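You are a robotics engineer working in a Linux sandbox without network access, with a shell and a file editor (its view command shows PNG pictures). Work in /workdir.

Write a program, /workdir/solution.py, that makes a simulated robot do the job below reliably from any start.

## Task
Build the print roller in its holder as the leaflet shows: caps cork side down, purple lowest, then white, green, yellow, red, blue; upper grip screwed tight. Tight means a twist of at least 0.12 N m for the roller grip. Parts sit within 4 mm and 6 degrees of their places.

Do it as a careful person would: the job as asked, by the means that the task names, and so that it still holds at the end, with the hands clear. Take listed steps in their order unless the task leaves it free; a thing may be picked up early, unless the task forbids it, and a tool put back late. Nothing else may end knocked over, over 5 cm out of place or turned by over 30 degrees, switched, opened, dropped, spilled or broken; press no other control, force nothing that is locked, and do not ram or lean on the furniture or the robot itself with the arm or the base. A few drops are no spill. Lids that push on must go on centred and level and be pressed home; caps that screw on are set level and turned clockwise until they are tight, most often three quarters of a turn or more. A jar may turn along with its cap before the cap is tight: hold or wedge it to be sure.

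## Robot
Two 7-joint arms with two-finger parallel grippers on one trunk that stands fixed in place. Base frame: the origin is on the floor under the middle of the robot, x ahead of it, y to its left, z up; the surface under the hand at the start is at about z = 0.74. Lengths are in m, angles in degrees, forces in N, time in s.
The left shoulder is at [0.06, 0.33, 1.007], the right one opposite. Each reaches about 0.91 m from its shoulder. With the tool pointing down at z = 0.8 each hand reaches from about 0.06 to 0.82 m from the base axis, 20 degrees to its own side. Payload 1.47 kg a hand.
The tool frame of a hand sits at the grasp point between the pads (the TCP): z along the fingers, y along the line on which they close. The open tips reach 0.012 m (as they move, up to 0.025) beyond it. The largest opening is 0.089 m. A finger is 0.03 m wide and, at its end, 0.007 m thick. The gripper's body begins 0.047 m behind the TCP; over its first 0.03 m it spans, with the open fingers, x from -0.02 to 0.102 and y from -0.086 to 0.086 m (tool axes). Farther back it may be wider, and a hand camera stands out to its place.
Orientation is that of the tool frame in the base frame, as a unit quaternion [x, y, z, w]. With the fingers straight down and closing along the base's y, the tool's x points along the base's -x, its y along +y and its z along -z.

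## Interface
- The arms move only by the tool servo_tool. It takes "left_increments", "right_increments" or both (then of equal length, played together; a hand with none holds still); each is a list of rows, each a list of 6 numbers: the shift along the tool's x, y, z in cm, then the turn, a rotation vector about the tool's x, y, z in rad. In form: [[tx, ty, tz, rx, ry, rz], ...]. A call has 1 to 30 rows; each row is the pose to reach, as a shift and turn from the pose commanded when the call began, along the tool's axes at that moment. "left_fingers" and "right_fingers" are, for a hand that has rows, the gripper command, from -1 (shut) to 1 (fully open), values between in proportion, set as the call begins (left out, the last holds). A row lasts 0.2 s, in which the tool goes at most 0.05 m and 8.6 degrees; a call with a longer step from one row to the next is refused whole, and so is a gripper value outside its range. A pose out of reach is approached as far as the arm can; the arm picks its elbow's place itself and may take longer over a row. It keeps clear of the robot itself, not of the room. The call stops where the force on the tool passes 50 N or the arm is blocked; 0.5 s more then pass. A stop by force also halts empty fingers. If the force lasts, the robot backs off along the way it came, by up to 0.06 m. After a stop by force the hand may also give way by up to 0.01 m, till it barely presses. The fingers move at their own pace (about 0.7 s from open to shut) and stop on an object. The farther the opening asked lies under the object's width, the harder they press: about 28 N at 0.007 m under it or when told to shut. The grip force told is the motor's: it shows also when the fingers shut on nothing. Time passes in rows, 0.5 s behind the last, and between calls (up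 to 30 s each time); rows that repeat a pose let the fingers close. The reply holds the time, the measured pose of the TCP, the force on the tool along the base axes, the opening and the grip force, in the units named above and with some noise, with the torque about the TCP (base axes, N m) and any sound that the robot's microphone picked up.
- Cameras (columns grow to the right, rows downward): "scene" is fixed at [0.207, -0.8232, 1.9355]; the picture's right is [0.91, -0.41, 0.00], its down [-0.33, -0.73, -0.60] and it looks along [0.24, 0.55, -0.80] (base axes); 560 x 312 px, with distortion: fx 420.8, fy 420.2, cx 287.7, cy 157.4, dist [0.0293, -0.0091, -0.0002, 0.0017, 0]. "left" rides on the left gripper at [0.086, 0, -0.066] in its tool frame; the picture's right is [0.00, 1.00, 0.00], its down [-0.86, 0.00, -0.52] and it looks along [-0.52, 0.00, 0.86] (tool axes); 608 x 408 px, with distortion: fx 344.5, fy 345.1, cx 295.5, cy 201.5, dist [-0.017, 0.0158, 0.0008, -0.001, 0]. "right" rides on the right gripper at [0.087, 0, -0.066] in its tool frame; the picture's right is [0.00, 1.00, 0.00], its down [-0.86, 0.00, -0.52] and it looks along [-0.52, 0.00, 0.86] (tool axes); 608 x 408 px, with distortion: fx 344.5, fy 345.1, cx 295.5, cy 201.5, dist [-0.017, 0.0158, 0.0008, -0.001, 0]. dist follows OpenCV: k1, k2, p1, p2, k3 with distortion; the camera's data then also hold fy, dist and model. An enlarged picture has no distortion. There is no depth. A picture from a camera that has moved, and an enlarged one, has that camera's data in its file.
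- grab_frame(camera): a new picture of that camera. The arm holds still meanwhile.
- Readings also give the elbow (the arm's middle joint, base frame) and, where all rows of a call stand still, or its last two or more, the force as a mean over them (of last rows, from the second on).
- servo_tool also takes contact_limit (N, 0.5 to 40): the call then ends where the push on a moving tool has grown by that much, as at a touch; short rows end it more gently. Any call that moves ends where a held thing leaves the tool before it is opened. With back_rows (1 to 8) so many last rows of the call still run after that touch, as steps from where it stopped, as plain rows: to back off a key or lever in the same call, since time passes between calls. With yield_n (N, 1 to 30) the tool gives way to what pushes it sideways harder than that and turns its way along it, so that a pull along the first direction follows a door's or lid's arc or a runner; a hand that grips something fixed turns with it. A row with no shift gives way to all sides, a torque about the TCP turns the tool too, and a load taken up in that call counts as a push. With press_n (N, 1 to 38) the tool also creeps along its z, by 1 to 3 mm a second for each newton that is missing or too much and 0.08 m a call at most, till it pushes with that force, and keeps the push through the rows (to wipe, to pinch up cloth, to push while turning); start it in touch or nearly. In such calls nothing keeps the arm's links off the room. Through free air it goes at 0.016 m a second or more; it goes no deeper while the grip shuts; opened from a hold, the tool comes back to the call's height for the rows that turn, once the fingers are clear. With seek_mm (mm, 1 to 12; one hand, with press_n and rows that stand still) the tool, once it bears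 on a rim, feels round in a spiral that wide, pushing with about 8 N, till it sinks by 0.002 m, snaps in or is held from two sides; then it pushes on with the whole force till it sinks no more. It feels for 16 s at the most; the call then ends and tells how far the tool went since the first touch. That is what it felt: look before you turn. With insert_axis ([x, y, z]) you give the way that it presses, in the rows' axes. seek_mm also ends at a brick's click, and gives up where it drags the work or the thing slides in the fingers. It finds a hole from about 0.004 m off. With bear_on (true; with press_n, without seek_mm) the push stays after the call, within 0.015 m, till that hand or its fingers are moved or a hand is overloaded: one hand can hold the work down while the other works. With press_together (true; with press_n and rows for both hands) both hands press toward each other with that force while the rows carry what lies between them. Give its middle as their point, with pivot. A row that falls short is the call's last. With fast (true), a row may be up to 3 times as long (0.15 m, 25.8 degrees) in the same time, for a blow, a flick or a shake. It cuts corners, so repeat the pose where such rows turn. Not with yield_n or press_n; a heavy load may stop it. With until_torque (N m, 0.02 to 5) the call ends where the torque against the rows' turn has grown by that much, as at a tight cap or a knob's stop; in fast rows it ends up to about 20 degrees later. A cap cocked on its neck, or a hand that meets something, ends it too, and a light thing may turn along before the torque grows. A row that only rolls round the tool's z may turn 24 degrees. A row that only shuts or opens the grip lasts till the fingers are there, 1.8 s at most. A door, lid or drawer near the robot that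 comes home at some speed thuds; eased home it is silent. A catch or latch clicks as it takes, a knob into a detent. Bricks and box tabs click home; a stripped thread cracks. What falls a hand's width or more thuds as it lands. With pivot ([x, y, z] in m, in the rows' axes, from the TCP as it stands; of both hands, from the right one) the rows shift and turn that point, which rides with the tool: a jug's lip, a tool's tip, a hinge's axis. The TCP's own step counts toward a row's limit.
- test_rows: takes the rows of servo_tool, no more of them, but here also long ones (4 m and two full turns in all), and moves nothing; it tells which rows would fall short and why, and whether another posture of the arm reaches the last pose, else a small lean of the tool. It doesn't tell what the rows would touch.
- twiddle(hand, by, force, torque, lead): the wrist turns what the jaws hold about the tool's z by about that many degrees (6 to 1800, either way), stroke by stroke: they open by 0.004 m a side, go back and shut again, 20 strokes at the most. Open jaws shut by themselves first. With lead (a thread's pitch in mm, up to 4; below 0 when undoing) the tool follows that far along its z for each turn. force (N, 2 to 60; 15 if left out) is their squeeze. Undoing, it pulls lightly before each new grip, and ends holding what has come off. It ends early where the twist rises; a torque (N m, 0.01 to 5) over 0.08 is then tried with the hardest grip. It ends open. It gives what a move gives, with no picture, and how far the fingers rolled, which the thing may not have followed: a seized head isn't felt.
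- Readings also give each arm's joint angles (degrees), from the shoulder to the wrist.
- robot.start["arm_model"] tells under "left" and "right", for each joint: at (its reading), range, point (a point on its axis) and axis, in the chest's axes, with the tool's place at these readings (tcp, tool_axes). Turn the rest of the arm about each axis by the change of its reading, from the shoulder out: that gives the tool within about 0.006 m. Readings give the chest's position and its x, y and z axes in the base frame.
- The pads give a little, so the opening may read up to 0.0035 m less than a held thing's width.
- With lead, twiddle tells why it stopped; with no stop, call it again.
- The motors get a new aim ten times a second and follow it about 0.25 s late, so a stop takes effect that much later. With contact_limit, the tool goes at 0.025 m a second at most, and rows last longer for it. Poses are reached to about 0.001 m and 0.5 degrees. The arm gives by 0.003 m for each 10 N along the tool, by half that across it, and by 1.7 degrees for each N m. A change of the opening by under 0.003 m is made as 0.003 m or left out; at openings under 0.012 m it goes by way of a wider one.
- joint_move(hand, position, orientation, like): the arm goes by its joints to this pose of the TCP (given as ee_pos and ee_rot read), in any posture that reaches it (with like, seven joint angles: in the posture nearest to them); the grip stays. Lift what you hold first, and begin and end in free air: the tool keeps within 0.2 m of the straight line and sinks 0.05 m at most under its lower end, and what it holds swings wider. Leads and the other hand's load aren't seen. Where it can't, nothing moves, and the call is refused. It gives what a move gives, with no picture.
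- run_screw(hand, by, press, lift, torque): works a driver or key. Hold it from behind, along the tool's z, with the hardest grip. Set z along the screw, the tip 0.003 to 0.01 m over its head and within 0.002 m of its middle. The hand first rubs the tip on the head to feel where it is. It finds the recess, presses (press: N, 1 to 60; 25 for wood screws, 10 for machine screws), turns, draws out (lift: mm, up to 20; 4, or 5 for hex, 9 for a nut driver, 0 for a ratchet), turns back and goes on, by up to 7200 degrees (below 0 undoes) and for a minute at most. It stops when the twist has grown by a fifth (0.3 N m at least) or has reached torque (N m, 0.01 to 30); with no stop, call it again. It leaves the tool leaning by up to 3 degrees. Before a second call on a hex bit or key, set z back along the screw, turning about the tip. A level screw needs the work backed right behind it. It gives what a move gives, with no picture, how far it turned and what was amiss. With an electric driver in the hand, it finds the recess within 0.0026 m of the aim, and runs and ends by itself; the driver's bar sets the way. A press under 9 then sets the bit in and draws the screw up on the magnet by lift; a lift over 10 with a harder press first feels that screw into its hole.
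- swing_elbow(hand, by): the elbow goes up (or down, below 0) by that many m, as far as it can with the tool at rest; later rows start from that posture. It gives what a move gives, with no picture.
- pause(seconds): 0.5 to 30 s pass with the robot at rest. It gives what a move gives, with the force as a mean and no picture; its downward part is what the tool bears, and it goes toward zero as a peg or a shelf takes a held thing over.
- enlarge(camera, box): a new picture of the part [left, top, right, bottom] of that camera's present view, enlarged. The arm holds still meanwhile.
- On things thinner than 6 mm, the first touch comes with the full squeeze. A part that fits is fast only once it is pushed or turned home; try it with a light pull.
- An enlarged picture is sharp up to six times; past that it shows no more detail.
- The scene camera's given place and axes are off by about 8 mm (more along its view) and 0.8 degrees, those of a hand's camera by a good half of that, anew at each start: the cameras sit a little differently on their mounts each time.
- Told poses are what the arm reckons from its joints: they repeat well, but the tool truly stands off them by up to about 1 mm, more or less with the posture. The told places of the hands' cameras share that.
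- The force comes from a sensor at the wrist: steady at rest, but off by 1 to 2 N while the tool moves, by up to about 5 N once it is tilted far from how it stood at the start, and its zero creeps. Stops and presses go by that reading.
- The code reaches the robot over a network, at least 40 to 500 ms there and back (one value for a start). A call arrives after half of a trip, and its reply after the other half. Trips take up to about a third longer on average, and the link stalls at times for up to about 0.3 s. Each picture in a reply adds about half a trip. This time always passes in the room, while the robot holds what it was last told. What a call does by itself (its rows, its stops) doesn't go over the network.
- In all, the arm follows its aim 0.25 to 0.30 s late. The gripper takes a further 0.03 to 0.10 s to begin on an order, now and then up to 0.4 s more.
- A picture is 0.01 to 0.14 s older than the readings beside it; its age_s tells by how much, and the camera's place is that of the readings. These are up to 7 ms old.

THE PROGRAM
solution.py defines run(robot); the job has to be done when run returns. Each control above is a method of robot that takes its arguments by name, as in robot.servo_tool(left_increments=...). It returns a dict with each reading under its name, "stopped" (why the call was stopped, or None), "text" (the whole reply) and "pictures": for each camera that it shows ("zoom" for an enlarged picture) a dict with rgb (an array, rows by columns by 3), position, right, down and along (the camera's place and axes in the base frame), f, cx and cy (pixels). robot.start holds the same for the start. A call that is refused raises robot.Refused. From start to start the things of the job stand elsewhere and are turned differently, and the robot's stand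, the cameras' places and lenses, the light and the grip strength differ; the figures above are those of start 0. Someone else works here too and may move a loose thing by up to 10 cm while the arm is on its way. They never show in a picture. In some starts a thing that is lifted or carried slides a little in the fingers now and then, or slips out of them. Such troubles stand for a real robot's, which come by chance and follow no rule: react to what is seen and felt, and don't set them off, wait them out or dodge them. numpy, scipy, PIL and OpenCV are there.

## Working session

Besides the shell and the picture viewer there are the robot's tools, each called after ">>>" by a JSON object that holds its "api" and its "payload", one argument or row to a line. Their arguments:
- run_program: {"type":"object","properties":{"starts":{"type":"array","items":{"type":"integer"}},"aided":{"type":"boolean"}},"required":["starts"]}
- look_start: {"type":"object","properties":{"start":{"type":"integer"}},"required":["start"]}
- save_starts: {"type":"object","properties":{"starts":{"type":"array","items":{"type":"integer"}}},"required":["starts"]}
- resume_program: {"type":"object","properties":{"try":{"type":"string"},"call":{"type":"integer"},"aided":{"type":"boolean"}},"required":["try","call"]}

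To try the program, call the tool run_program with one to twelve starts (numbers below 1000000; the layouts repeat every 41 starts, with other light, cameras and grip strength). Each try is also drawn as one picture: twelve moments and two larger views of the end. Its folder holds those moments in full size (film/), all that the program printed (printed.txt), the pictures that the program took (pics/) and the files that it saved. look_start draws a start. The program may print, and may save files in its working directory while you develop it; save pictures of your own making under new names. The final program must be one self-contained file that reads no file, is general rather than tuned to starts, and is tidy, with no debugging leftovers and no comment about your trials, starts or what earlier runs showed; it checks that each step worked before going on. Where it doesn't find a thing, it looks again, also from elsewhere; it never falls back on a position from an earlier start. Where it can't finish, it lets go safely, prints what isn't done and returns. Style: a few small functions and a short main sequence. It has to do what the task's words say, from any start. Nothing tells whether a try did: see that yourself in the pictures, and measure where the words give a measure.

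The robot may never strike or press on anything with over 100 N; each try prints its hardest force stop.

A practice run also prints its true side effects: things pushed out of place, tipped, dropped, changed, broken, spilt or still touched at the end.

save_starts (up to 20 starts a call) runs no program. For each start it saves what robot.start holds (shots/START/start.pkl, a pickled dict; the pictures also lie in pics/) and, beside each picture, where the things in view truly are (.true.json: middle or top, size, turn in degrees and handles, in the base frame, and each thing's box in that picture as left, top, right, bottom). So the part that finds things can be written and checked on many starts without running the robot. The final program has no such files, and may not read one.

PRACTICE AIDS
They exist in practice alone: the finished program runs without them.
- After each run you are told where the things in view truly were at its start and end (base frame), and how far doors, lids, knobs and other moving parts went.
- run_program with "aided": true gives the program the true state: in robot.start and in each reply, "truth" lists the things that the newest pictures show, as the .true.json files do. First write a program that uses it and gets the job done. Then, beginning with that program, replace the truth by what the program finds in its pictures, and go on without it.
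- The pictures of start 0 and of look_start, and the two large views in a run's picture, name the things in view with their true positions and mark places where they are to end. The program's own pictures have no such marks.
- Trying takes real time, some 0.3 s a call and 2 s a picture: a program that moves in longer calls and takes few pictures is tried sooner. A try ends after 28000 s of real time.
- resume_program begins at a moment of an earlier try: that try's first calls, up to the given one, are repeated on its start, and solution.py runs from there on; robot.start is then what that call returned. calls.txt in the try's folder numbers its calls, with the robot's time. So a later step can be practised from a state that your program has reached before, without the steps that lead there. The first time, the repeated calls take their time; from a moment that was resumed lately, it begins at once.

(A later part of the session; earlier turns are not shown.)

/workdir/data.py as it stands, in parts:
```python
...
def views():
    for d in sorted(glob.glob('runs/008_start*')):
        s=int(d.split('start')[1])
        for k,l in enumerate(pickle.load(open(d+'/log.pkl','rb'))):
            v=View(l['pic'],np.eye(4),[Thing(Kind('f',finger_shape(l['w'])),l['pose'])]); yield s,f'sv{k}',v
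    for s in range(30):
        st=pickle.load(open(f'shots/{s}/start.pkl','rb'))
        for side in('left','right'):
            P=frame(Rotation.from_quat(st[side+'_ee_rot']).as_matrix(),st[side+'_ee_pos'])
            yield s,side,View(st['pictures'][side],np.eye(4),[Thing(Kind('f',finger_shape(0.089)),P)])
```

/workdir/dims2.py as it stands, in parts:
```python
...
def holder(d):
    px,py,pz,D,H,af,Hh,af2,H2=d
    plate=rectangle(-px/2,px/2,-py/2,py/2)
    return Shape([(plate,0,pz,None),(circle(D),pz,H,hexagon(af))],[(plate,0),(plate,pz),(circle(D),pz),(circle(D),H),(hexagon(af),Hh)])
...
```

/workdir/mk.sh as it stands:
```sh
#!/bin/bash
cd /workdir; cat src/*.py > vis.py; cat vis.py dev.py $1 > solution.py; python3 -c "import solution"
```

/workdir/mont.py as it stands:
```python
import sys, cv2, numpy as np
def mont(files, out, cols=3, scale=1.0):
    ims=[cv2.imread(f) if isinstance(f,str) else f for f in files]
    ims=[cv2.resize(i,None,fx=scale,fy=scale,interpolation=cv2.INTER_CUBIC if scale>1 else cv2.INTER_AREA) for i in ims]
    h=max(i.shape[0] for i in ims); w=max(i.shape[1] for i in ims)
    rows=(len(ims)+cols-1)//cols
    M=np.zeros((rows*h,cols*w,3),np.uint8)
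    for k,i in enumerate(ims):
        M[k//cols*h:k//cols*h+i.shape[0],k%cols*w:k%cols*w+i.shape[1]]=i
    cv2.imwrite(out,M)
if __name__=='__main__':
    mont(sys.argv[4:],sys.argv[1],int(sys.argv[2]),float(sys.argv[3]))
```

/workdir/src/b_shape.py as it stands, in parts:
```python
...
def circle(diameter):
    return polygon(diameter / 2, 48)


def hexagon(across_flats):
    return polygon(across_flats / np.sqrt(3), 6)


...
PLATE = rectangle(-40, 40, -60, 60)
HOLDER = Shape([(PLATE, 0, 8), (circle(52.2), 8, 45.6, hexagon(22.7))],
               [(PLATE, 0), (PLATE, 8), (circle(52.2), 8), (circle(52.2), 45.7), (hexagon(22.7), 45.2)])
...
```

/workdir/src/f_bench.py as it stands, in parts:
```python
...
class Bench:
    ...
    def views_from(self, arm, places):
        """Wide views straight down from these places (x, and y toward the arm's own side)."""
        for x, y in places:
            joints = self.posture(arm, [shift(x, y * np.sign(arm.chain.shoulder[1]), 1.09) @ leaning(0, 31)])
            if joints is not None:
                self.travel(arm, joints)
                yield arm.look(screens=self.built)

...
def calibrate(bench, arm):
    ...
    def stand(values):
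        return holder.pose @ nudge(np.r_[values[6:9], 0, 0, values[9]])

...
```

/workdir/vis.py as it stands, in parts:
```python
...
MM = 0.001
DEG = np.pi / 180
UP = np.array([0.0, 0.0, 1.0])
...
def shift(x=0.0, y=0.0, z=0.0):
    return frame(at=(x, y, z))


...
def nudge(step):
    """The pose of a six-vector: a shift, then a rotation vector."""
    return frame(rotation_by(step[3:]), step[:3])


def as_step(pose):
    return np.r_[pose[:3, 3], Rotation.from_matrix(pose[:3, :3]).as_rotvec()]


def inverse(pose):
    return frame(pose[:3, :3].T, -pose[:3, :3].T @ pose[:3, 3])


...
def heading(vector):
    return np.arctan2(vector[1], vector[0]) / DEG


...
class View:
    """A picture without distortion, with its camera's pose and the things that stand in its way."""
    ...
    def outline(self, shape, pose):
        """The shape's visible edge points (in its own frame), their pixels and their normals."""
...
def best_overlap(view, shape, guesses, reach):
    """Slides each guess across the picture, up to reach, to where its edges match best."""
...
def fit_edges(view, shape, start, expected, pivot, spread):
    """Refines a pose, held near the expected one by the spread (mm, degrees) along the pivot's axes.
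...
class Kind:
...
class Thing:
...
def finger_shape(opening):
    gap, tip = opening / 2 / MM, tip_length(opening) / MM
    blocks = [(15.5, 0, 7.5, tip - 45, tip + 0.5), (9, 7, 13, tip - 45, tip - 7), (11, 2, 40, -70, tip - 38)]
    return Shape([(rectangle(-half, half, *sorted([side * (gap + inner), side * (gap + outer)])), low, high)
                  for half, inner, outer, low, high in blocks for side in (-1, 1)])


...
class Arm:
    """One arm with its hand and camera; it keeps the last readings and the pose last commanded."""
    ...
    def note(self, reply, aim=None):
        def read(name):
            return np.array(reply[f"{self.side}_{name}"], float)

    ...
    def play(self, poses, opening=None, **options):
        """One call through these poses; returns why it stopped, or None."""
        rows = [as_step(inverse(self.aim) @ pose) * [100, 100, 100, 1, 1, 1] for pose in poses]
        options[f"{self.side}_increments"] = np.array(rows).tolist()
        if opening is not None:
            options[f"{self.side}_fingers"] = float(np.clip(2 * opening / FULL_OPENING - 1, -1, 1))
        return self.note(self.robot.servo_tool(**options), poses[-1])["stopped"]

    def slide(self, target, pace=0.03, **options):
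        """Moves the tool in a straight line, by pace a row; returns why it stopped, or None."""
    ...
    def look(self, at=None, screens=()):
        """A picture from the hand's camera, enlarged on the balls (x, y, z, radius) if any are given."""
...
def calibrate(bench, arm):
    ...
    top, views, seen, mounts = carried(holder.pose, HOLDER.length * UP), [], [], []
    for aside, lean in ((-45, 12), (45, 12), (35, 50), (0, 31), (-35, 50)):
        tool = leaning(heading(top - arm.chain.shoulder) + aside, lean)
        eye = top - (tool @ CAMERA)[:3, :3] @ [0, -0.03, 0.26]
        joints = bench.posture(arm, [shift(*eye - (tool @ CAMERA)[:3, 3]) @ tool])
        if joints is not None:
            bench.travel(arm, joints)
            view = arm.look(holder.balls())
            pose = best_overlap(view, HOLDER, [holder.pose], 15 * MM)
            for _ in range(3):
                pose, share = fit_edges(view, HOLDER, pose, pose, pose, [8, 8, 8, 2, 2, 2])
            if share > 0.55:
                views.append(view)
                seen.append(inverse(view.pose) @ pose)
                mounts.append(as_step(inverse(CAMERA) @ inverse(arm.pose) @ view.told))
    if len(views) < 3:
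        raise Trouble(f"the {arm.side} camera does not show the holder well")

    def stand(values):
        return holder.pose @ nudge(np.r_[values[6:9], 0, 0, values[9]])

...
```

```bash
cd /workdir; cat > lg.py <<'E'
import pickle,sys,numpy as np
np.set_printoptions(precision=1,suppress=True,linewidth=200)
from vis import *
for l in pickle.load(open(sys.argv[1]+'/log.pkl','rb')):
    if l['who']!='look': print(l['who'],l['n'],round(l['share'],2),as_step(inverse(l['start'])@l['pose'])/np.repeat([MM,DEG],3))
E
python3 lg.py runs/009_start0; python3 mont.py v/a.png 3 0.8 runs/009_start0/fit_*.jpg; wc -l vis.py
```

```text
calibrate 6 0.36 [ 0.2  0.1 -1.3  1.  -0.3 -0.2]
calibrate 6 0.48 [-0.6  0.4 -3.3  0.3 -0.1  1.9]
calibrate 6 0.99 [ -0.5   1.  -10.6  -0.9   0.9  -1.7]
calibrate 8 0.47 [-0.2 -0.2 -2.5 -0.4 -0.2  0.3]
calibrate 8 0.53 [-0.  -0.1 -2.5  0.3 -0.8  0.1]
calibrate 8 0.87 [-0.9 -0.  -7.2  0.   1.2 -0.3]
calibrate 10 0.5 [ 1.4 -0.1 -1.3 -0.2 -1.3 -0.2]
calibrate 10 0.49 [ 0. -0.  0.  0. -0.  0.]
calibrate 10 0.49 [-0. -0.  0.  0. -0.  0.]
calibrate 12 0.49 [ 0.5 -0.2 -0.1  0.2 -0.3 -0.1]
calibrate 12 0.47 [ 0.  -0.1  0.1  0.4 -0.4 -0. ]
calibrate 12 0.48 [-0.  0. -0.  0. -0.  0.]
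calibrate 14 0.54 [ 0.8 -0.6 -2.8  0.4 -0.8 -0.2]
calibrate 14 0.54 [ 0.  0. -0.  0. -0. -0.]
calibrate 14 0.54 [-0. -0. -0.  0.  0. -0.]
1044 vis.py
```

View /workdir/v/a.png

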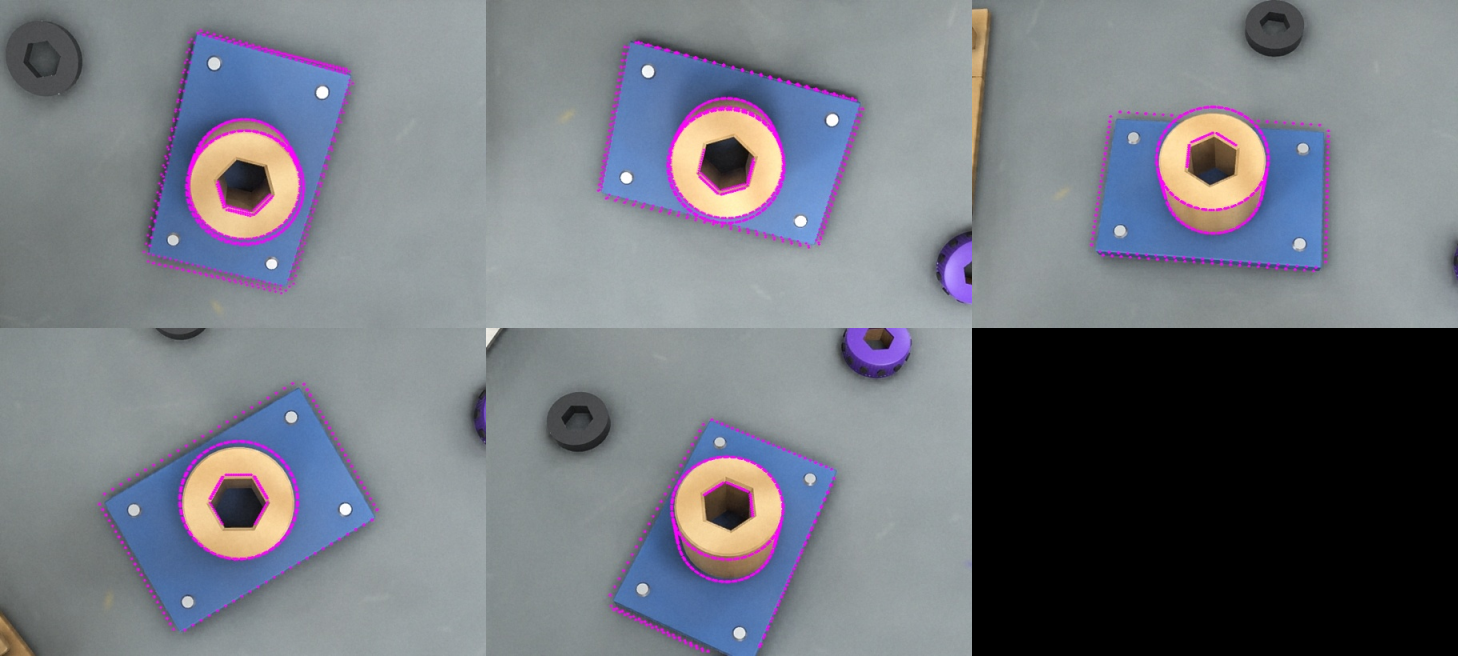

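```bash
cd /workdir; python3 - <<'E'
s=open('src/f_bench.py').read()
s=s.replace('''            pose = best_overlap(view, HOLDER, [holder.pose], 15 * MM)
            for _ in range(3):
                pose, share = fit_edges(view, HOLDER, pose, pose, pose, [8, 8, 8, 2, 2, 2])
            if share > 0.55:
''','''            depths = [shift(*view.pose[:3, 2] * depth * MM) @ holder.pose for depth in range(-18, 19, 4)]
            pose = best_overlap(view, HOLDER, depths, 12 * MM)
            for _ in range(2):
                pose, share = fit_edges(view, HOLDER, pose, pose, pose, [8, 8, 8, 2, 2, 2])
            if share > 0.65:
''')
open('src/f_bench.py','w').write(s)
s=open('src/b_shape.py').read()
s=s.replace("(circle(52.2), 8, 45.6, hexagon(22.7))]","(circle(52.2), 8, 45.3, hexagon(22.7))]")
open('src/b_shape.py','w').write(s)
E
./mk.sh; ls runs/009_start0/pics; cat > rp.py <<'E'
from vis import *
import pickle,json,glob,sys
from mont import mont
np.set_printoptions(precision=2,suppress=True,linewidth=200)
def st(p): return as_step(p)/np.repeat([MM,DEG],3)
def load(run): return pickle.load(open(f'{run}/log.pkl','rb'))
def getview(run,l):
    f=glob.glob(f"{run}/pics/{l['n']:03d}_*.png")[0]
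    pic=json.load(open(f[:-4]+'.json')); pic['rgb']=cv2.imread(f)[:,:,::-1].copy()
    v=View(pic,inverse(l['told'])@l['pose'],[Thing(Kind('f',finger_shape(l['opening'])),l['tool'])]); v.tool=l['tool']; v.n=l['n']
    return v
def draw(view,*sp,k=1):
    im=cv2.resize(view.rgb[:,:,::-1],None,fx=k,fy=k,interpolation=cv2.INTER_CUBIC)
    for shape,pose in sp:
        for p in view.outline(shape,pose)[1]: cv2.circle(im,(int(round(((p[0]+.5)*k-.5)*8)),int(round(((p[1]+.5)*k-.5)*8))),7,(255,0,255),-1,cv2.LINE_AA,3)
    return im
E
python3 - <<'E'
from rp import *
run='runs/009_start0'; L=load(run)
for l in L:
    if l['who']=='look' and l['zoom']:
        view=getview(run,l); H=shift(0.638,0.005,0.74)
        depths = [shift(*view.pose[:3, 2] * depth * MM) @ H for depth in range(-18, 19, 4)]
        pose = best_overlap(view, HOLDER, depths, 12 * MM)
        for _ in range(2):
            pose, share = fit_edges(view, HOLDER, pose, pose, pose, [8, 8, 8, 2, 2, 2]); print(round(share,2),st(pose),end=' ')
        print()
E
```

```text
000_left.json
000_left.png
000_right.json
000_right.png
000_scene.json
000_scene.png
005_left.json
005_left.png
008_zoom.json
008_zoom.png
010_zoom.json
010_zoom.png
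013_zoom.json
013_zoom.png
015_zoom.json
015_zoom.png
018_zoom.json
018_zoom.pngTraceback (most recent call last):
  File "<stdin>", line 5, in <module>
  File "/workdir/rp.py", line 8, in getview
    f=glob.glob(f"{run}/pics/{l['n']:03d}_*.png")[0]
      ~~~~~~~~~~~~~~~~~~~~~~~~~~~~~~~~~~~~~~~~~~~^^^
IndexError: list index out of range
```

```bash
cd /workdir; python3 - <<'E'
s=open('rp.py').read()
s=s.replace('''def load(run): return pickle.load(open(f'{run}/log.pkl','rb'))''','''def load(run):
    L=pickle.load(open(f'{run}/log.pkl','rb'))
    looks=[l for l in L if l['who']=='look']
    files=[f for f in sorted(glob.glob(f'{run}/pics/*.png'),key=lambda f:int(f.split('/')[-1].split('_')[0])) if '/000_' not in f]
    for l,f in zip(looks[::-1],files[::-1]): l['file']=f
    return L''').replace('''f=glob.glob(f"{run}/pics/{l['n']:03d}_*.png")[0]''',"f=l['file']")
open('rp.py','w').write(s)
E
python3 - <<'E'
from rp import *
run='runs/009_start0'; L=load(run)
for l in L:
    if l['who']=='look' and l['zoom']:
        view=getview(run,l); H=shift(0.638,0.005,0.74)
        depths = [shift(*view.pose[:3, 2] * depth * MM) @ H for depth in range(-18, 19, 4)]
        pose = best_overlap(view, HOLDER, depths, 12 * MM)
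        for _ in range(2):
            pose, share = fit_edges(view, HOLDER, pose, pose, pose, [8, 8, 8, 2, 2, 2]); print(round(share,2),st(pose),end=' ')
        print()
E
df -h /workdir | tail -1
```

```text
0.99 [631.35   9.27 728.27   0.25   0.46   0.55] 0.99 [631.35   9.26 728.27   0.25   0.46   0.55] 
0.94 [633.09  -2.47 728.33  -0.29   0.1    0.64] 0.94 [633.09  -2.47 728.33  -0.29   0.1    0.65] 
0.99 [639.82  -1.35 726.15  -0.65   0.04   0.32] 0.99 [639.82  -1.35 726.15  -0.65   0.04   0.32] 
1.0 [632.89   1.   727.    -0.28   0.56   0.57] 1.0 [632.89   1.   727.    -0.28   0.56   0.57] 
0.94 [633.71   0.65 726.51  -0.18   0.76   0.34] 0.94 [633.71   0.65 726.51  -0.18   0.76   0.34] 
/dev/vda        252G  1.7G   80G   2% /
```

>>> {"api": "run_program", "payload": {
  "starts": [0],
  "aided": true
}}

```text
start 0: the program ran to its end; ended at 45 s after 29 calls; force stops 0; side effects: none; picture: runs/010_start0/film.png
truly, at the start (base frame, m): roller axle middle [0.689, 0.174, 0.763], turned -172.0 degrees; roller core middle [0.74, -0.429, 0.804], turned -24.0 degrees; violet print cap middle [0.608, -0.146, 0.746], turned 178.0 degrees; cork ring middle [0.585, -0.209, 0.744], turned -7.0 degrees; white print cap middle [0.528, 0.395, 0.746], turned -57.0 degrees; cork ring middle [0.702, 0.414, 0.744], turned 147.0 degrees; green print cap middle [0.711, -0.215, 0.746], turned 104.0 degrees; cork ring middle [0.801, -0.308, 0.744], turned 147.0 degrees; yellow print cap middle [0.514, 0.152, 0.746], turned -117.0 degrees; cork ring middle [0.48, 0.249, 0.744], turned 12.0 degrees; red print cap middle [0.68, 0.29, 0.746], turned 93.0 degrees; cork ring middle [0.807, -0.41, 0.744], turned -110.0 degrees; blue print cap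 middle [0.537, -0.362, 0.746], turned 179.0 degrees; end disc middle [0.751, -0.023, 0.744], turned -7.0 degrees; roller grip middle [0.614, -0.44, 0.751], turned -76.0 degrees; axle rest middle [0.669, 0.171, 0.749], turned -82.0 degrees
truly, at the end (base frame, m): roller axle middle [0.689, 0.174, 0.763], turned -172.0 degrees; roller core middle [0.74, -0.429, 0.804], turned -24.0 degrees; violet print cap middle [0.608, -0.146, 0.746], turned 178.0 degrees; cork ring middle [0.585, -0.209, 0.744], turned -7.0 degrees; white print cap middle [0.528, 0.395, 0.746], turned -57.0 degrees; cork ring middle [0.702, 0.414, 0.744], turned 147.0 degrees; green print cap middle [0.711, -0.215, 0.746], turned 104.0 degrees; cork ring middle [0.801, -0.308, 0.744], turned 147.0 degrees; yellow print cap middle [0.514, 0.152, 0.746], turned -117.0 degrees; cork ring middle [0.48, 0.249, 0.744], turned 12.0 degrees; red print cap middle [0.68, 0.29, 0.746], turned 93.0 degrees; cork ring middle [0.807, -0.41, 0.744], turned -110.0 degrees; blue print cap middle [0.537, -0.362, 0.746], turned 179.0 degrees; end disc middle [0.751, -0.023, 0.744], turned -7.0 degrees; roller grip middle [0.614, -0.44, 0.751], turned -76.0 degrees; white bottle cap middle [0.609, -0.519, 0.746], turned 77.0 degrees
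calibrate [2-14] t=26 cpu=1.9 (array([ -2.8,  -0.6, -12.6,   0.4,  -0.5,   0.6]), array([ 0.8, -0.1,  0.7, -0.1,  0. , -0. ]), array([638.2,   4.1, 739.5,  -0.2,  -0.2,  -0.1]))
calibrate [14-29] RAISED Trouble('the holder is not in sight')
Traceback (most recent call last):
  File "solution.py", line 1113, in run
    try: _run(Spy(robot))
         ~~~~^^^^^^^^^^^^
  File "solution.py", line 1042, in run
    calibrate(bench, arm)
    ~~~~~~~~~^^^^^^^^^^^^
  File "solution.py", line 1095, in g
    try: r = f(*a, **k)
             ~^^^^^^^^^
  File "solution.py", line 782, in calibrate
    raise Trouble("the holder is not in sight")
<run_path>.Trouble: the holder is not in sight
```

```bash
cd /workdir; python3 - <<'E'
s=open('src/f_bench.py').read()
s=s.replace("yield arm.look(screens=self.built)","yield arm.look(screens=self.built[1:])")
s=s.replace("return holder.pose @ nudge(np.r_[values[6:9], 0, 0, values[9]])","return shift(*holder.pose[:3, 3]) @ nudge(np.r_[values[6:9], 0, 0, values[9] + heading(holder.pose[:3, 0]) * DEG])")
open('src/f_bench.py','w').write(s)
E
./mk.sh
```

```text
(no output)
```

>>> {"api": "run_program", "payload": {
  "starts": [0],
  "aided": true
}}

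```text
start 0: the program ran to its end; ended at 215 s after 119 calls; force stops 0; side effects: none; picture: runs/011_start0/film.png
truly, at the start (base frame, m): roller axle middle [0.689, 0.174, 0.763], turned -172.0 degrees; roller core middle [0.74, -0.429, 0.804], turned -24.0 degrees; violet print cap middle [0.608, -0.146, 0.746], turned 178.0 degrees; cork ring middle [0.585, -0.209, 0.744], turned -7.0 degrees; white print cap middle [0.528, 0.395, 0.746], turned -57.0 degrees; cork ring middle [0.702, 0.414, 0.744], turned 147.0 degrees; green print cap middle [0.711, -0.215, 0.746], turned 104.0 degrees; cork ring middle [0.801, -0.308, 0.744], turned 147.0 degrees; yellow print cap middle [0.514, 0.152, 0.746], turned -117.0 degrees; cork ring middle [0.48, 0.249, 0.744], turned 12.0 degrees; red print cap middle [0.68, 0.29, 0.746], turned 93.0 degrees; cork ring middle [0.807, -0.41, 0.744], turned -110.0 degrees; blue print cap middle [0.537, -0.362, 0.746], turned 179.0 degrees; end disc middle [0.751, -0.023, 0.744], turned -7.0 degrees; roller grip middle [0.614, -0.44, 0.751], turned -76.0 degrees; axle rest middle [0.669, 0.171, 0.749], turned -82.0 degrees
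truly, at the end (base frame, m): roller axle middle [0.639, 0.005, 0.853], turned -30.0 degrees; roller core middle [0.639, 0.005, 0.882], turned 39.0 degrees; violet print cap middle [0.639, 0.005, 0.832], turned -141.0 degrees; cork ring middle [0.639, 0.005, 0.842], turned 16.0 degrees; white print cap middle [0.528, 0.395, 0.746], turned -57.0 degrees; cork ring middle [0.702, 0.414, 0.744], turned 147.0 degrees; green print cap middle [0.711, -0.215, 0.746], turned 104.0 degrees; cork ring middle [0.801, -0.308, 0.744], turned 147.0 degrees; yellow print cap middle [0.514, 0.152, 0.746], turned -117.0 degrees; cork ring middle [0.48, 0.249, 0.744], turned 12.0 degrees; red print cap middle [0.68, 0.29, 0.746], turned 93.0 degrees; cork ring middle [0.807, -0.41, 0.744], turned -110.0 degrees; blue print cap middle [0.537, -0.362, 0.746], turned 179.0 degrees; end disc middle [0.751, -0.023, 0.744], turned -7.0 degrees; roller grip middle [0.614, -0.44, 0.751], turned -76.0 degrees; axle rest middle [0.669, 0.171, 0.749], turned -82.0 degrees
 share 0.85 [-0.  -0.2 -0.6 -0.4  0.  -0.5]
   fit see_base #69 share 0.46 [ 0.3  0.9  0.  -0.1 -0.  -0. ]
line_up [67-79] t=143 cpu=0.1 ('az 60 lean 30', array([ 17.1,  17.4,   9.5,  85.5,  17.1,  53.6, -41.2]), array([ 0.6, -0. ,  0.3,  0.2, -0.1,  0. ]))
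  ! 81 servo_tool stopped in row 3 (right hand): the force on the tool changed by as much as was asked; the commanded pose now lies on the row's line, as far along as the tool got []
  ! 82 servo_tool None ['heard: thud']
put_on [67-83] t=150 cpu=0.1 
plan_pick [83-83] t=150 cpu=0.1 ('purple cap', ('right', 'az 15 lean 40', array([ 23.2,  20.6,  -1.3, 140.1,  11.7, -20.9,  -5.2])))
   fit pick #86 share 0.47 [ 0.1 -0.1  0.1  0.   0.  -1.4]
pick [83-90] t=162 cpu=0.2 (array([ 608.2, -145.8,  746. ]), 'opening 41.6')
   fit see_held #92 share 0.78 [ 1.3 -0.1 -0.9 -0.1 -1.2  0.2]
   fit see_base #92 share 0.88 [ 0.5  0.5  0.1 -0.3  0.  -0.6]
line_up [90-96] t=169 cpu=0.2 ('az 56 lean 41', array([ 12. ,  17.7,  17.1, 106.8,  35.6,  23.5, -58. ]), array([-0.3,  0.2,  0. ,  0. ,  0. ,  0.3]))
put_on [90-100] t=180 cpu=0.2 
plan_pick [100-100] t=180 cpu=0.1 ('cork ring', ('right', 'az 15 lean 40', array([  8.3,  15.9,   3.3, 148.4,  -3.7, -24.3,   0.1])))
   fit pick #103 share 0.81 [ 0.1 -0.2  0.5 -0.   0.  -0. ]
pick [100-107] t=192 cpu=0.1 (array([ 584.8, -208.6,  744.3]), 'opening 30.4')
   fit see_held #109 share 0.89 [ 0.6 -0.3 -0.7 -0.2 -0.6 -0.5]
   fit see_base #109 share 0.78 [ 0.6  0.4  0.2 -0.3  0.   0.3]
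line_up [107-111] t=196 cpu=0.2 ('az 34 lean 40', array([ 23.2,  15.5,   7.3, 112.3,   5.9,  12.1,  -9.9]), array([-0.2,  0.2, -0.1, -0.1, -0.1,  0.2]))
put_on [107-115] t=208 cpu=0.2 
plan_pick [115-115] t=208 cpu=0.1 ('white cap', ('left', 'az 15 lean 40', array([ 13.5,   9.3, -13.3, 160.6,  16.7, -29.5,  -1.4])))
   fit pick #119 share 0.38 [ 0.   0.2  0.1  0.   0.  -2.8]
pick [115-119] RAISED Trouble('the white cap is not where it was')
Traceback (most recent call last):
  File "solution.py", line 1113, in run
    try: _run(Spy(robot))
         ~~~~^^^^^^^^^^^^
  File "solution.py", line 1045, in run
    add_part(bench, name)
    ~~~~~~~~^^^^^^^^^^^^^
  File "solution.py", line 1031, in add_part
    pick(bench, thing, *way)
    ~~~~^^^^^^^^^^^^^^^^^^^^
  File "solution.py", line 1095, in g
    try: r = f(*a, **k)
             ~^^^^^^^^^
  File "solution.py", line 891, in pick
    raise Trouble(f"the {thing.kind.name} is not where it was")
<run_path>.Trouble: the white cap is not where it was
```

```bash
cd /workdir; head -22 runs/011_start0/printed.txt | cut -c1-420; sed -n 52,83p runs/011_start0/calls.txt | tr '\n' ';'; python3 mont.py v/a.png 3 0.85 $(ls runs/011_start0/fit_*.jpg | tail -9)
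```

```text
calibrate [2-14] t=28 cpu=1.7 (array([ -2.9,  -1.8, -12.9,   0.2,  -0.5,   0.5]), array([ 1. , -0.3,  0.8, -0.1, -0. ,  0. ]), array([638.5,   4.2, 739.6,   0. ,   0. ,  -0. ]))
calibrate [14-27] t=50 cpu=1.8 (array([-1. , -1.5,  7.4,  0.1,  0.1, -0.4]), array([ 0.4, -0.3, -0.8, -0.1, -0. ,  0. ]), array([638.6,   5.7, 739.8,   0. ,   0. ,   0. ]))
Bench.survey [27-41] t=69 cpu=15.4 axle r(0.669,0.170|0.67) axle(0.687,0.175|0.53) core(0.741,-0.428|0.65) purple(0.609,-0.148|0.87) white (0.528,0.394|0.74) green (0.711,-0.213|0.88) yellow(0.513,0.150|0.82) red ca(0.680,0.289|0.95) blue c(0.537,-0.362|0.82) cork r(0.480,0.248|0.95) cork r(0.803,-0.307|0.92) cork r(0.585,-0.207|0.84) cork r(0.703,0.413|0.80) cork r(0.808,-0.410|0.73) end di(0.751,-0.026|0.73) upper 
plan_pick [41-41] t=69 cpu=0.0 ('axle', ('left', 'az 8 lean -15', array([11.5, 53.8,  2. , 56.5,  3.7, 83.8, 19.8])))
   fit pick #45 share 0.87 [ 0.7 -0.1  0.2 -0.1  0.3 -0.1]
pick [41-49] t=98 cpu=0.2 (array([688.1, 173.1, 762.9]), 'opening 7.9')
   fit see_held #53 share 0.73 [-0.6  0.7 -0.4 -0.2  0.2 -0.2]
   fit see_base #53 share 0.94 [-1.1 -1.   0.   0.   0.  -0.1]
line_up [49-55] t=106 cpu=0.2 ('az -30 lean 75', array([ 23.3,  40.3,   6.5, 125.7,  -0.7, -61. ,  -4.1]), array([-0.5, -0.1, -0.3, -0.2,  0. , -0.3]))
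put_on [49-59] t=114 cpu=0.2 
plan_pick [59-59] t=114 cpu=0.0 ('core', ('right', 'az 1 lean 30', array([-10.7,  21.9,   1.7, 108. ,  13.1,  21.1, -21.7])))
   fit pick #63 share 0.93 [ 0.  -0.2  0.3 -0.1  0.  -1.9]
pick [59-67] t=129 cpu=0.2 (array([ 740.4, -428.7,  804.7]), 'opening 16.0')
   fit see_held #69 share 0.85 [-0.  -0.2 -0.6 -0.4  0.  -0.5]
   fit see_base #69 share 0.46 [ 0.3  0.9  0.  -0.1 -0.  -0. ]
line_up [67-79] t=143 cpu=0.1 ('az 60 lean 30', array([ 17.1,  17.4,   9.5,  85.5,  17.1,  53.6, -41.2]), array([ 0.6, -0. ,  0.3,  0.2, -0.1,  0. ]))
  ! 81 servo_tool stopped in row 3 (right hand): the force on the tool changed by as much as was asked; the commanded pose now lies on the row's line, as far along as the tool got []
  ! 82 servo_tool None ['heard: thud']
put_on [67-83] t=150 cpu=0.1 
plan_pick [83-83] t=150 cpu=0.1 ('purple cap', ('right', 'az 15 lean 40', array([ 23.2,  20.6,  -1.3, 140.1,  11.7, -20.9,  -5.2])))
   fit pick #86 share 0.47 [ 0.1 -0.1  0.1  0.   0.  -1.4]
pick [83-90] t=162 cpu=0.2 (array([ 608.2, -145.8,  746. ]), 'opening 41.6')
52 104.0 s joint_move;53 104.2 s enlarge;54 105.4 s servo_tool;55 106.5 s servo_tool;56 109.0 s servo_tool;57 110.9 s servo_tool;58 112.4 s servo_tool;59 114.5 s servo_tool;60 118.2 s joint_move;61 120.4 s joint_move;62 121.9 s servo_tool;63 122.0 s enlarge;64 123.6 s servo_tool;65 125.9 s servo_tool;66 127.4 s servo_tool;67 129.3 s servo_tool;68 131.7 s joint_move;69 131.8 s enlarge;70 134.1 s servo_tool;71 135.2 s servo_tool;72 136.1 s servo_tool;73 137.2 s servo_tool;74 138.2 s servo_tool;75 139.3 s servo_tool;76 140.2 s servo_tool;77 141.4 s servo_tool;78 142.3 s servo_tool;79 143.4 s servo_tool;80 145.9 s servo_tool;81 147.2 s servo_tool;82 148.5 s servo_tool;83 150.4 s servo_tool;
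```

View /workdir/v/a.png

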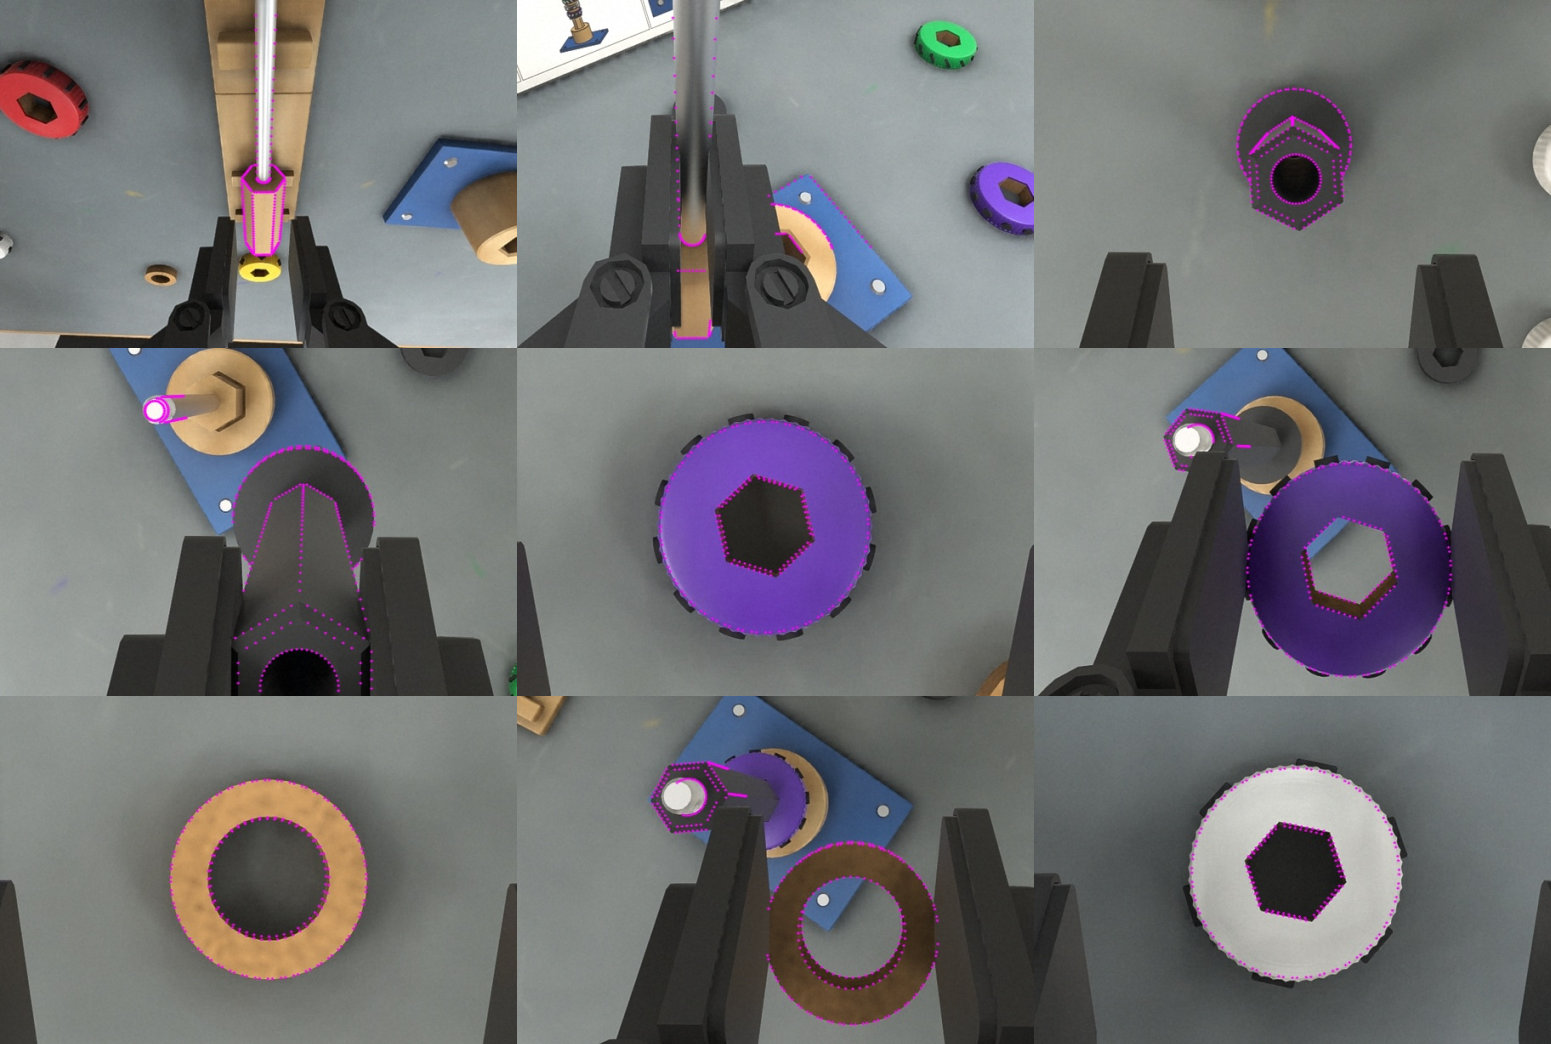

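```bash
cd /workdir; cat > x1.py <<'E'

def run(robot):
    np.set_printoptions(precision=2,suppress=True,linewidth=200)
    a=Arm.__new__(Arm); a.robot=robot; a.side='right'; a.note(robot.start)
    p0=a.pose.copy(); print(a.pose[:3,3]*1000,a.force,a.moment)
    for k in range(24):
        s=a.play([shift(z=-2.5*MM)@a.aim,shift(z=-5*MM)@a.aim],contact_limit=15)
        print(k,(a.pose-p0)[:3,3]*1000,a.force,a.moment,s and s[:30])
        if s: break
E
cat vis.py x1.py > solution.py
```

```text
(no output)
```

>>> {"api": "resume_program", "payload": {
  "try": "011_start0",
  "call": 80
}}

```text
start 0: the program ran to its end; ended at 173 s after 24 calls; force stops 0; side effects: roll core is still touched; picture: runs/012_start0/film.png
truly, at the start (base frame, m): roller axle middle [0.689, 0.174, 0.763], turned -172.0 degrees; roller core middle [0.74, -0.429, 0.804], turned -24.0 degrees; violet print cap middle [0.608, -0.146, 0.746], turned 178.0 degrees; cork ring middle [0.585, -0.209, 0.744], turned -7.0 degrees; white print cap middle [0.528, 0.395, 0.746], turned -57.0 degrees; cork ring middle [0.702, 0.414, 0.744], turned 147.0 degrees; green print cap middle [0.711, -0.215, 0.746], turned 104.0 degrees; cork ring middle [0.801, -0.308, 0.744], turned 147.0 degrees; yellow print cap middle [0.514, 0.152, 0.746], turned -117.0 degrees; cork ring middle [0.48, 0.249, 0.744], turned 12.0 degrees; red print cap middle [0.68, 0.29, 0.746], turned 93.0 degrees; cork ring middle [0.807, -0.41, 0.744], turned -110.0 degrees; blue print cap middle [0.537, -0.362, 0.746], turned 179.0 degrees; end disc middle [0.751, -0.023, 0.744], turned -7.0 degrees; roller grip middle [0.614, -0.44, 0.751], turned -76.0 degrees; axle rest middle [0.669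, 0.171, 0.749], turned -82.0 degrees
truly, at the end (base frame, m): roller axle middle [0.638, 0.005, 0.853], turned -30.0 degrees; roller core middle [0.638, 0.005, 0.891], turned 30.0 degrees; violet print cap middle [0.608, -0.146, 0.746], turned 178.0 degrees; cork ring middle [0.585, -0.209, 0.744], turned -7.0 degrees; white print cap middle [0.528, 0.395, 0.746], turned -57.0 degrees; cork ring middle [0.702, 0.414, 0.744], turned 147.0 degrees; green print cap middle [0.711, -0.215, 0.746], turned 104.0 degrees; cork ring middle [0.801, -0.308, 0.744], turned 147.0 degrees; yellow print cap middle [0.514, 0.152, 0.746], turned -117.0 degrees; cork ring middle [0.48, 0.249, 0.744], turned 12.0 degrees; red print cap middle [0.68, 0.29, 0.746], turned 93.0 degrees; cork ring middle [0.807, -0.41, 0.744], turned -110.0 degrees; blue print cap middle [0.537, -0.362, 0.746], turned 179.0 degrees; end disc middle [0.751, -0.023, 0.744], turned -7.0 degrees; roller grip middle [0.614, -0.44, 0.751], turned -76.0 degrees; axle rest middle [0.669, 0.171, 0.749], turned -82.0 degrees
[ 633.    -3.1 1073.9] [0.4 0.7 2.7] [-0.12  0.03  0.01]
0 [ 0.3  0.1 -0.1] [0.4 0.2 8. ] [-0.06  0.08  0.04] None
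1 [ 0.3 -0.2 -0.2] [ 0.6  0.1 12.2] [-0.06  0.04  0.05] None
2 [ 0.5 -0.1 -0.3] [ 0.4  0.  17.3] [-0.05  0.02  0.05] None
3 [ -0.3  -0.2 -22.5] [0.8 0.9 0.5] [-0.18  0.11  0.03] None
4 [ -0.1  -0.4 -27.3] [0.5 0.1 0. ] [-0.04  0.06  0.04] None
5 [ -0.3  -0.2 -32.2] [0.5 0.7 0. ] [-0.12  0.05  0.02] None
6 [ -0.4  -0.2 -36.7] [0.8 0.6 0. ] [-0.11  0.09  0.04] None
7 [ -1.4   0.3 -42.4] [ 0.9  0.3 -0.4] [-0.07  0.06  0.06] None
8 [ -0.6  -0.4 -46.5] [0.8 0.4 0.2] [-0.09  0.11  0.05] None
9 [ -0.4  -0.2 -51.6] [0.3 0.5 0. ] [-0.1   0.02  0.01] None
10 [ -0.5  -0.2 -57.7] [0.8 0.6 0.1] [-0.16  0.04  0.02] None
11 [ -1.3  -0.8 -61.7] [ 0.8  0.4 -0.1] [-0.08 -0.02  0.03] None
12 [ -0.5  -0.1 -66.3] [1.1 0.5 0. ] [-0.1   0.05  0.05] None
13 [ -1.   -0.3 -72.5] [1.3 1.  0.4] [-0.19  0.04  0.03] None
14 [ -0.4  -0.4 -77.2] [1.2 0.6 0.1] [-0.12  0.02  0.04] None
15 [ -0.7  -0.3 -81.4] [1.4 0.4 0.7] [-0.15  0.    0.04] None
16 [ -1.2  -0.2 -86.8] [1.9 0.5 0.5] [-0.19 -0.04  0.04] None
17 [ -0.9  -0.1 -91.6] [1.3 0.5 0.4] [-0.16 -0.1   0.01] None
18 [ -1.2   0.  -96.1] [ 1.8 -0.1  0.4] [-0.16 -0.11  0.03] None
19 [  -1.2   -1.  -101.6] [1.9 0.5 0.4] [-0.06 -0.05  0.05] None
20 [  -1.7   -0.8 -106.7] [1.7 0.6 0.9] [-0.2  -0.09  0.01] None
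21 [  -1.3   -0.7 -111.8] [1.5 0.2 0.4] [-0.2  -0.08  0.01] None
22 [  -1.1   -0.6 -116.7] [1.4 0.6 0.2] [-0.16 -0.06  0.02] None
23 [  -1.2   -0.4 -121.2] [1.5 0.8 0.9] [-0.23 -0.02  0.02] None
```

```bash
cd /workdir; cat > x1.py <<'E'

def run(robot):
    np.set_printoptions(precision=2,suppress=True,linewidth=200)
    a=Arm.__new__(Arm); a.robot=robot; a.side='right'; a.note(robot.start)
    p0=a.pose.copy()
    def show(t,s): print(t,(a.pose-p0)[:3,3]*1000,a.force,s and s[:40])
    def at(x,y,z): return shift(x*MM,y*MM,z*MM)@p0
    # map of where it goes in
    for x,y in ((0,0),(1,0),(0,1),(-1,0),(0,-1),(2,0),(0,2),(-2,0),(0,-2),(0,0)):
        a.slide(at(x,y,7),pace=0.01)
        s=a.slide(at(x,y,-6),pace=1.5*MM,contact_limit=4); show((x,y),s)
        a.slide(shift(z=6*MM)@a.aim)
    for x,y in ((2,0),(0,2),(-2,0),(0,-2)):
        a.slide(at(x,y,7),pace=0.01)
        s=a.slide(at(x,y,-6),pace=1.5*MM,contact_limit=4); show((x,y),s)
        if s:
            down=(a.aim[:3,:3].T@-UP).tolist()
            r=robot.servo_tool(right_increments=[[0]*6]*2,press_n=6,seek_mm=3,insert_axis=down); a.note(r)
            show('seek',r['stopped']); print(r['time_s'],r['text'][:420])
        a.slide(shift(z=(p0[2,3]-a.pose[2,3])+5*MM)@a.aim,pace=0.01)
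E
cat vis.py x1.py > solution.py
```

```text
(no output)
```

>>> {"api": "resume_program", "payload": {
  "try": "011_start0",
  "call": 80
}}

```text
start 0: the program ran to its end; ended at 275 s after 46 calls; force stops 0; side effects: roll core is still touched; picture: runs/013_start0/film.png
truly, at the start (base frame, m): roller axle middle [0.689, 0.174, 0.763], turned -172.0 degrees; roller core middle [0.74, -0.429, 0.804], turned -24.0 degrees; violet print cap middle [0.608, -0.146, 0.746], turned 178.0 degrees; cork ring middle [0.585, -0.209, 0.744], turned -7.0 degrees; white print cap middle [0.528, 0.395, 0.746], turned -57.0 degrees; cork ring middle [0.702, 0.414, 0.744], turned 147.0 degrees; green print cap middle [0.711, -0.215, 0.746], turned 104.0 degrees; cork ring middle [0.801, -0.308, 0.744], turned 147.0 degrees; yellow print cap middle [0.514, 0.152, 0.746], turned -117.0 degrees; cork ring middle [0.48, 0.249, 0.744], turned 12.0 degrees; red print cap middle [0.68, 0.29, 0.746], turned 93.0 degrees; cork ring middle [0.807, -0.41, 0.744], turned -110.0 degrees; blue print cap middle [0.537, -0.362, 0.746], turned 179.0 degrees; end disc middle [0.751, -0.023, 0.744], turned -7.0 degrees; roller grip middle [0.614, -0.44, 0.751], turned -76.0 degrees; axle rest middle [0.669, 0.171, 0.749], turned -82.0 degrees
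truly, at the end (base frame, m): roller axle middle [0.639, 0.003, 0.853], turned -30.0 degrees; roller core middle [0.639, 0.001, 1.012], turned 30.0 degrees; violet print cap middle [0.608, -0.146, 0.746], turned 178.0 degrees; cork ring middle [0.585, -0.209, 0.744], turned -7.0 degrees; white print cap middle [0.528, 0.395, 0.746], turned -57.0 degrees; green print cap middle [0.711, -0.215, 0.746], turned 104.0 degrees; cork ring middle [0.801, -0.308, 0.744], turned 147.0 degrees; yellow print cap middle [0.514, 0.152, 0.746], turned -117.0 degrees; cork ring middle [0.48, 0.249, 0.744], turned 12.0 degrees; red print cap middle [0.68, 0.29, 0.746], turned 93.0 degrees; cork ring middle [0.807, -0.41, 0.744], turned -110.0 degrees; blue print cap middle [0.537, -0.362, 0.746], turned 179.0 degrees; end disc middle [0.751, -0.023, 0.744], turned -7.0 degrees; roller grip middle [0.614, -0.44, 0.751], turned -76.0 degrees; axle rest middle [0.669, 0.171, 0.749], turned -82.0 degrees; roller leaflet middle [0.925, 0.071, 0.873], turned -90.0 degrees
rce
(0, 2) [0.9 2.  0.1] [0.4 0.4 0.6] stopped in row 9 (right hand): the force
(-2, 0) [-2.   0.2  0.2] [0.8 0.3 0.7] stopped in row 9 (right hand): the force
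(0, -2) [ 0.1 -2.4 -0.1] [0.5 0.6 1.2] stopped in row 9 (right hand): the force
(0, 0) [0.1 0.3 0. ] [0.7 0.5 1.1] stopped in row 9 (right hand): the force
(2, 0) [2.1 0.3 0.1] [0.7 0.6 1.3] stopped in row 8 (right hand): the force
seek [ 4.7  0.8 -0.1] [0.4 0.5 6.2] None
208.9 time_s: 208.9
left_ee_pos: [0.4054, 0.3113, 1.1071]
left_ee_rot: [0.984, -0.027, 0.173, 0.006]
left_ft_force: [-0.1, 0.0, 0.1]
left_mean force: [-0.4, -0.17, 0.38]
left_moment: [0.02, -0.02, -0.02]
left_opening: 0.0236
left_gripper_force: 0.0
left_joint angles: [3.3, -42.0, -0.3, 136.0, 0.0, 66.0, -0.1]
left_elbow: [-0.097, 0.3393, 1.2599]
right_ee_pos: [0.6377, -0.0023, 1.0738]
right_ee_rot: [0.838, 0.481, 0.221, -0
(0, 2) [0.1 2.2 0.1] [1.  0.4 1.1] stopped in row 9 (right hand): the force
seek [ 0.4 -0.1 -0.4] [1.2 0.6 5.8] None
230.6 time_s: 230.6
left_ee_pos: [0.4053, 0.3113, 1.1071]
left_ee_rot: [0.984, -0.027, 0.174, 0.006]
left_ft_force: [-0.4, -0.3, -0.1]
left_mean force: [-0.25, -0.01, 0.06]
left_moment: [0.06, -0.06, 0.0]
left_opening: 0.0236
left_gripper_force: 0.0
left_joint angles: [3.3, -41.9, -0.3, 136.0, 0.0, 66.0, -0.1]
left_elbow: [-0.0969, 0.3388, 1.26]
right_ee_pos: [0.6334, -0.0032, 1.0735]
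right_ee_rot: [0.839, 0.477, 0.225, -0
(-2, 0) [-1.4  0.3 -0.2] [1.3 0.4 1.3] stopped in row 9 (right hand): the force
seek [-0.4 -2.5  0. ] [0.9 1.2 5.6] None
252.2 time_s: 252.2
left_ee_pos: [0.4054, 0.3114, 1.1071]
left_ee_rot: [0.984, -0.027, 0.174, 0.006]
left_ft_force: [-0.4, -0.3, -0.1]
left_mean force: [-0.4, -0.31, 0.06]
left_moment: [0.06, -0.05, 0.0]
left_opening: 0.0236
left_gripper_force: 0.0
left_joint angles: [3.3, -41.9, -0.3, 136.0, 0.0, 66.0, -0.1]
left_elbow: [-0.0969, 0.3388, 1.26]
right_ee_pos: [0.6326, -0.0056, 1.0739]
right_ee_rot: [0.838, 0.48, 0.225, -0.1
(0, -2) [-0.2 -2.   0. ] [0.8 0.6 1.4] stopped in row 8 (right hand): the force
seek [ 1.4 -4.3 -0.3] [0.8 0.9 6.7] None
273.7 time_s: 273.7
left_ee_pos: [0.4053, 0.3114, 1.1071]
left_ee_rot: [0.984, -0.027, 0.174, 0.006]
left_ft_force: [-0.6, -0.2, 0.2]
left_mean force: [-0.44, -0.35, 0.11]
left_moment: [0.05, -0.08, 0.0]
left_opening: 0.0236
left_gripper_force: 0.0
left_joint angles: [3.3, -41.9, -0.3, 136.0, 0.0, 66.0, -0.1]
left_elbow: [-0.0969, 0.3388, 1.26]
right_ee_pos: [0.6344, -0.0074, 1.0736]
right_ee_rot: [0.84, 0.475, 0.225, -0.1
```

```bash
cd /workdir; head -7 runs/013_start0/printed.txt | cut -c1-70; cat > x1.py <<'E'

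def run(robot):
    np.set_printoptions(precision=1,suppress=True,linewidth=200)
    a=Arm.__new__(Arm); a.robot=robot; a.side='right'; a.note(robot.start)
    p0=a.pose.copy()
    mouth=np.array([0.639,0.0065,0.9475])
    def show(t,s): print(t,(a.pose-p0)[:3,3]*1000,a.force,s and s[:18],end=' | ')
    def at(x,y,z): return shift(x*MM,y*MM,z*MM)@p0
    def start(x,y):
        print()
        a.aim=a.pose
        a.slide(at(0,0,5),pace=0.005)
        a.slide(at(x,y,5),pace=0.01)
        s=a.slide(at(x,y,-6),pace=1.5*MM,contact_limit=3); show((x,y),s); return s
    for x,y in ((2,0),(0,2),(-2,0),(0,-2)):
        if start(x,y):
            base=a.aim; c=shift(*mouth+[x*MM,y*MM,0])
            for ang in (3,5,7):
                poses=[shift(z=-4*MM)@c@nudge(np.r_[0,0,0,np.cos(t),np.sin(t),0]*ang*DEG*min(1,k/2,(16-k)/2))@inverse(c)@base for k,t in enumerate(np.arange(17)*np.pi/6)]
                s=a.play(poses); show(f'cone{ang}',s)
                if a.pose[2,3]<p0[2,3]-2*MM: break
    for x,y in ((2,0),(0,2),(-2,0),(0,-2)):
        if start(x,y):
            for k in range(4):
                s=a.slide(shift(z=-10*MM)@a.aim,pace=3*MM); show('push',s)
                if a.pose[2,3]<p0[2,3]-2*MM: break
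    for x,y in ((2,0),(0,2),(-2,0),(0,-2)):
        if start(x,y):
            for r in (3,5,7):
                s=a.play([at(r*np.cos(t)*min(1,k/2,(16-k)/2),r*np.sin(t)*min(1,k/2,(16-k)/2),-5) for k,t in enumerate(np.arange(17)*np.pi/6)]); show(f'circle{r}',s)
                if a.pose[2,3]<p0[2,3]-2*MM: break
E
cat vis.py x1.py > solution.py
```

```text
(0, 0) [-0.2 -0.3  0.1] [0.4 0.5 1.2] stopped in row 7 (right hand): t
(1, 0) [1.3 0.  0. ] [0.6 0.5 1. ] stopped in row 9 (right hand): the 
(0, 1) [ 0.   1.4 -0.1] [0.6 0.6 0.9] stopped in row 9 (right hand): t
(-1, 0) [-1.4  0.  -0.1] [0.9 0.8 1. ] stopped in row 9 (right hand): 
(0, -1) [ 0.4 -0.9 -6.5] [0.4 0.6 0.2] None
(2, 0) [2.3 0.2 0. ] [0.6 0.3 0.8] stopped in row 9 (right hand): the 
(0, 2) [0.9 2.  0.1] [0.4 0.4 0.6] stopped in row 9 (right hand): the 
```

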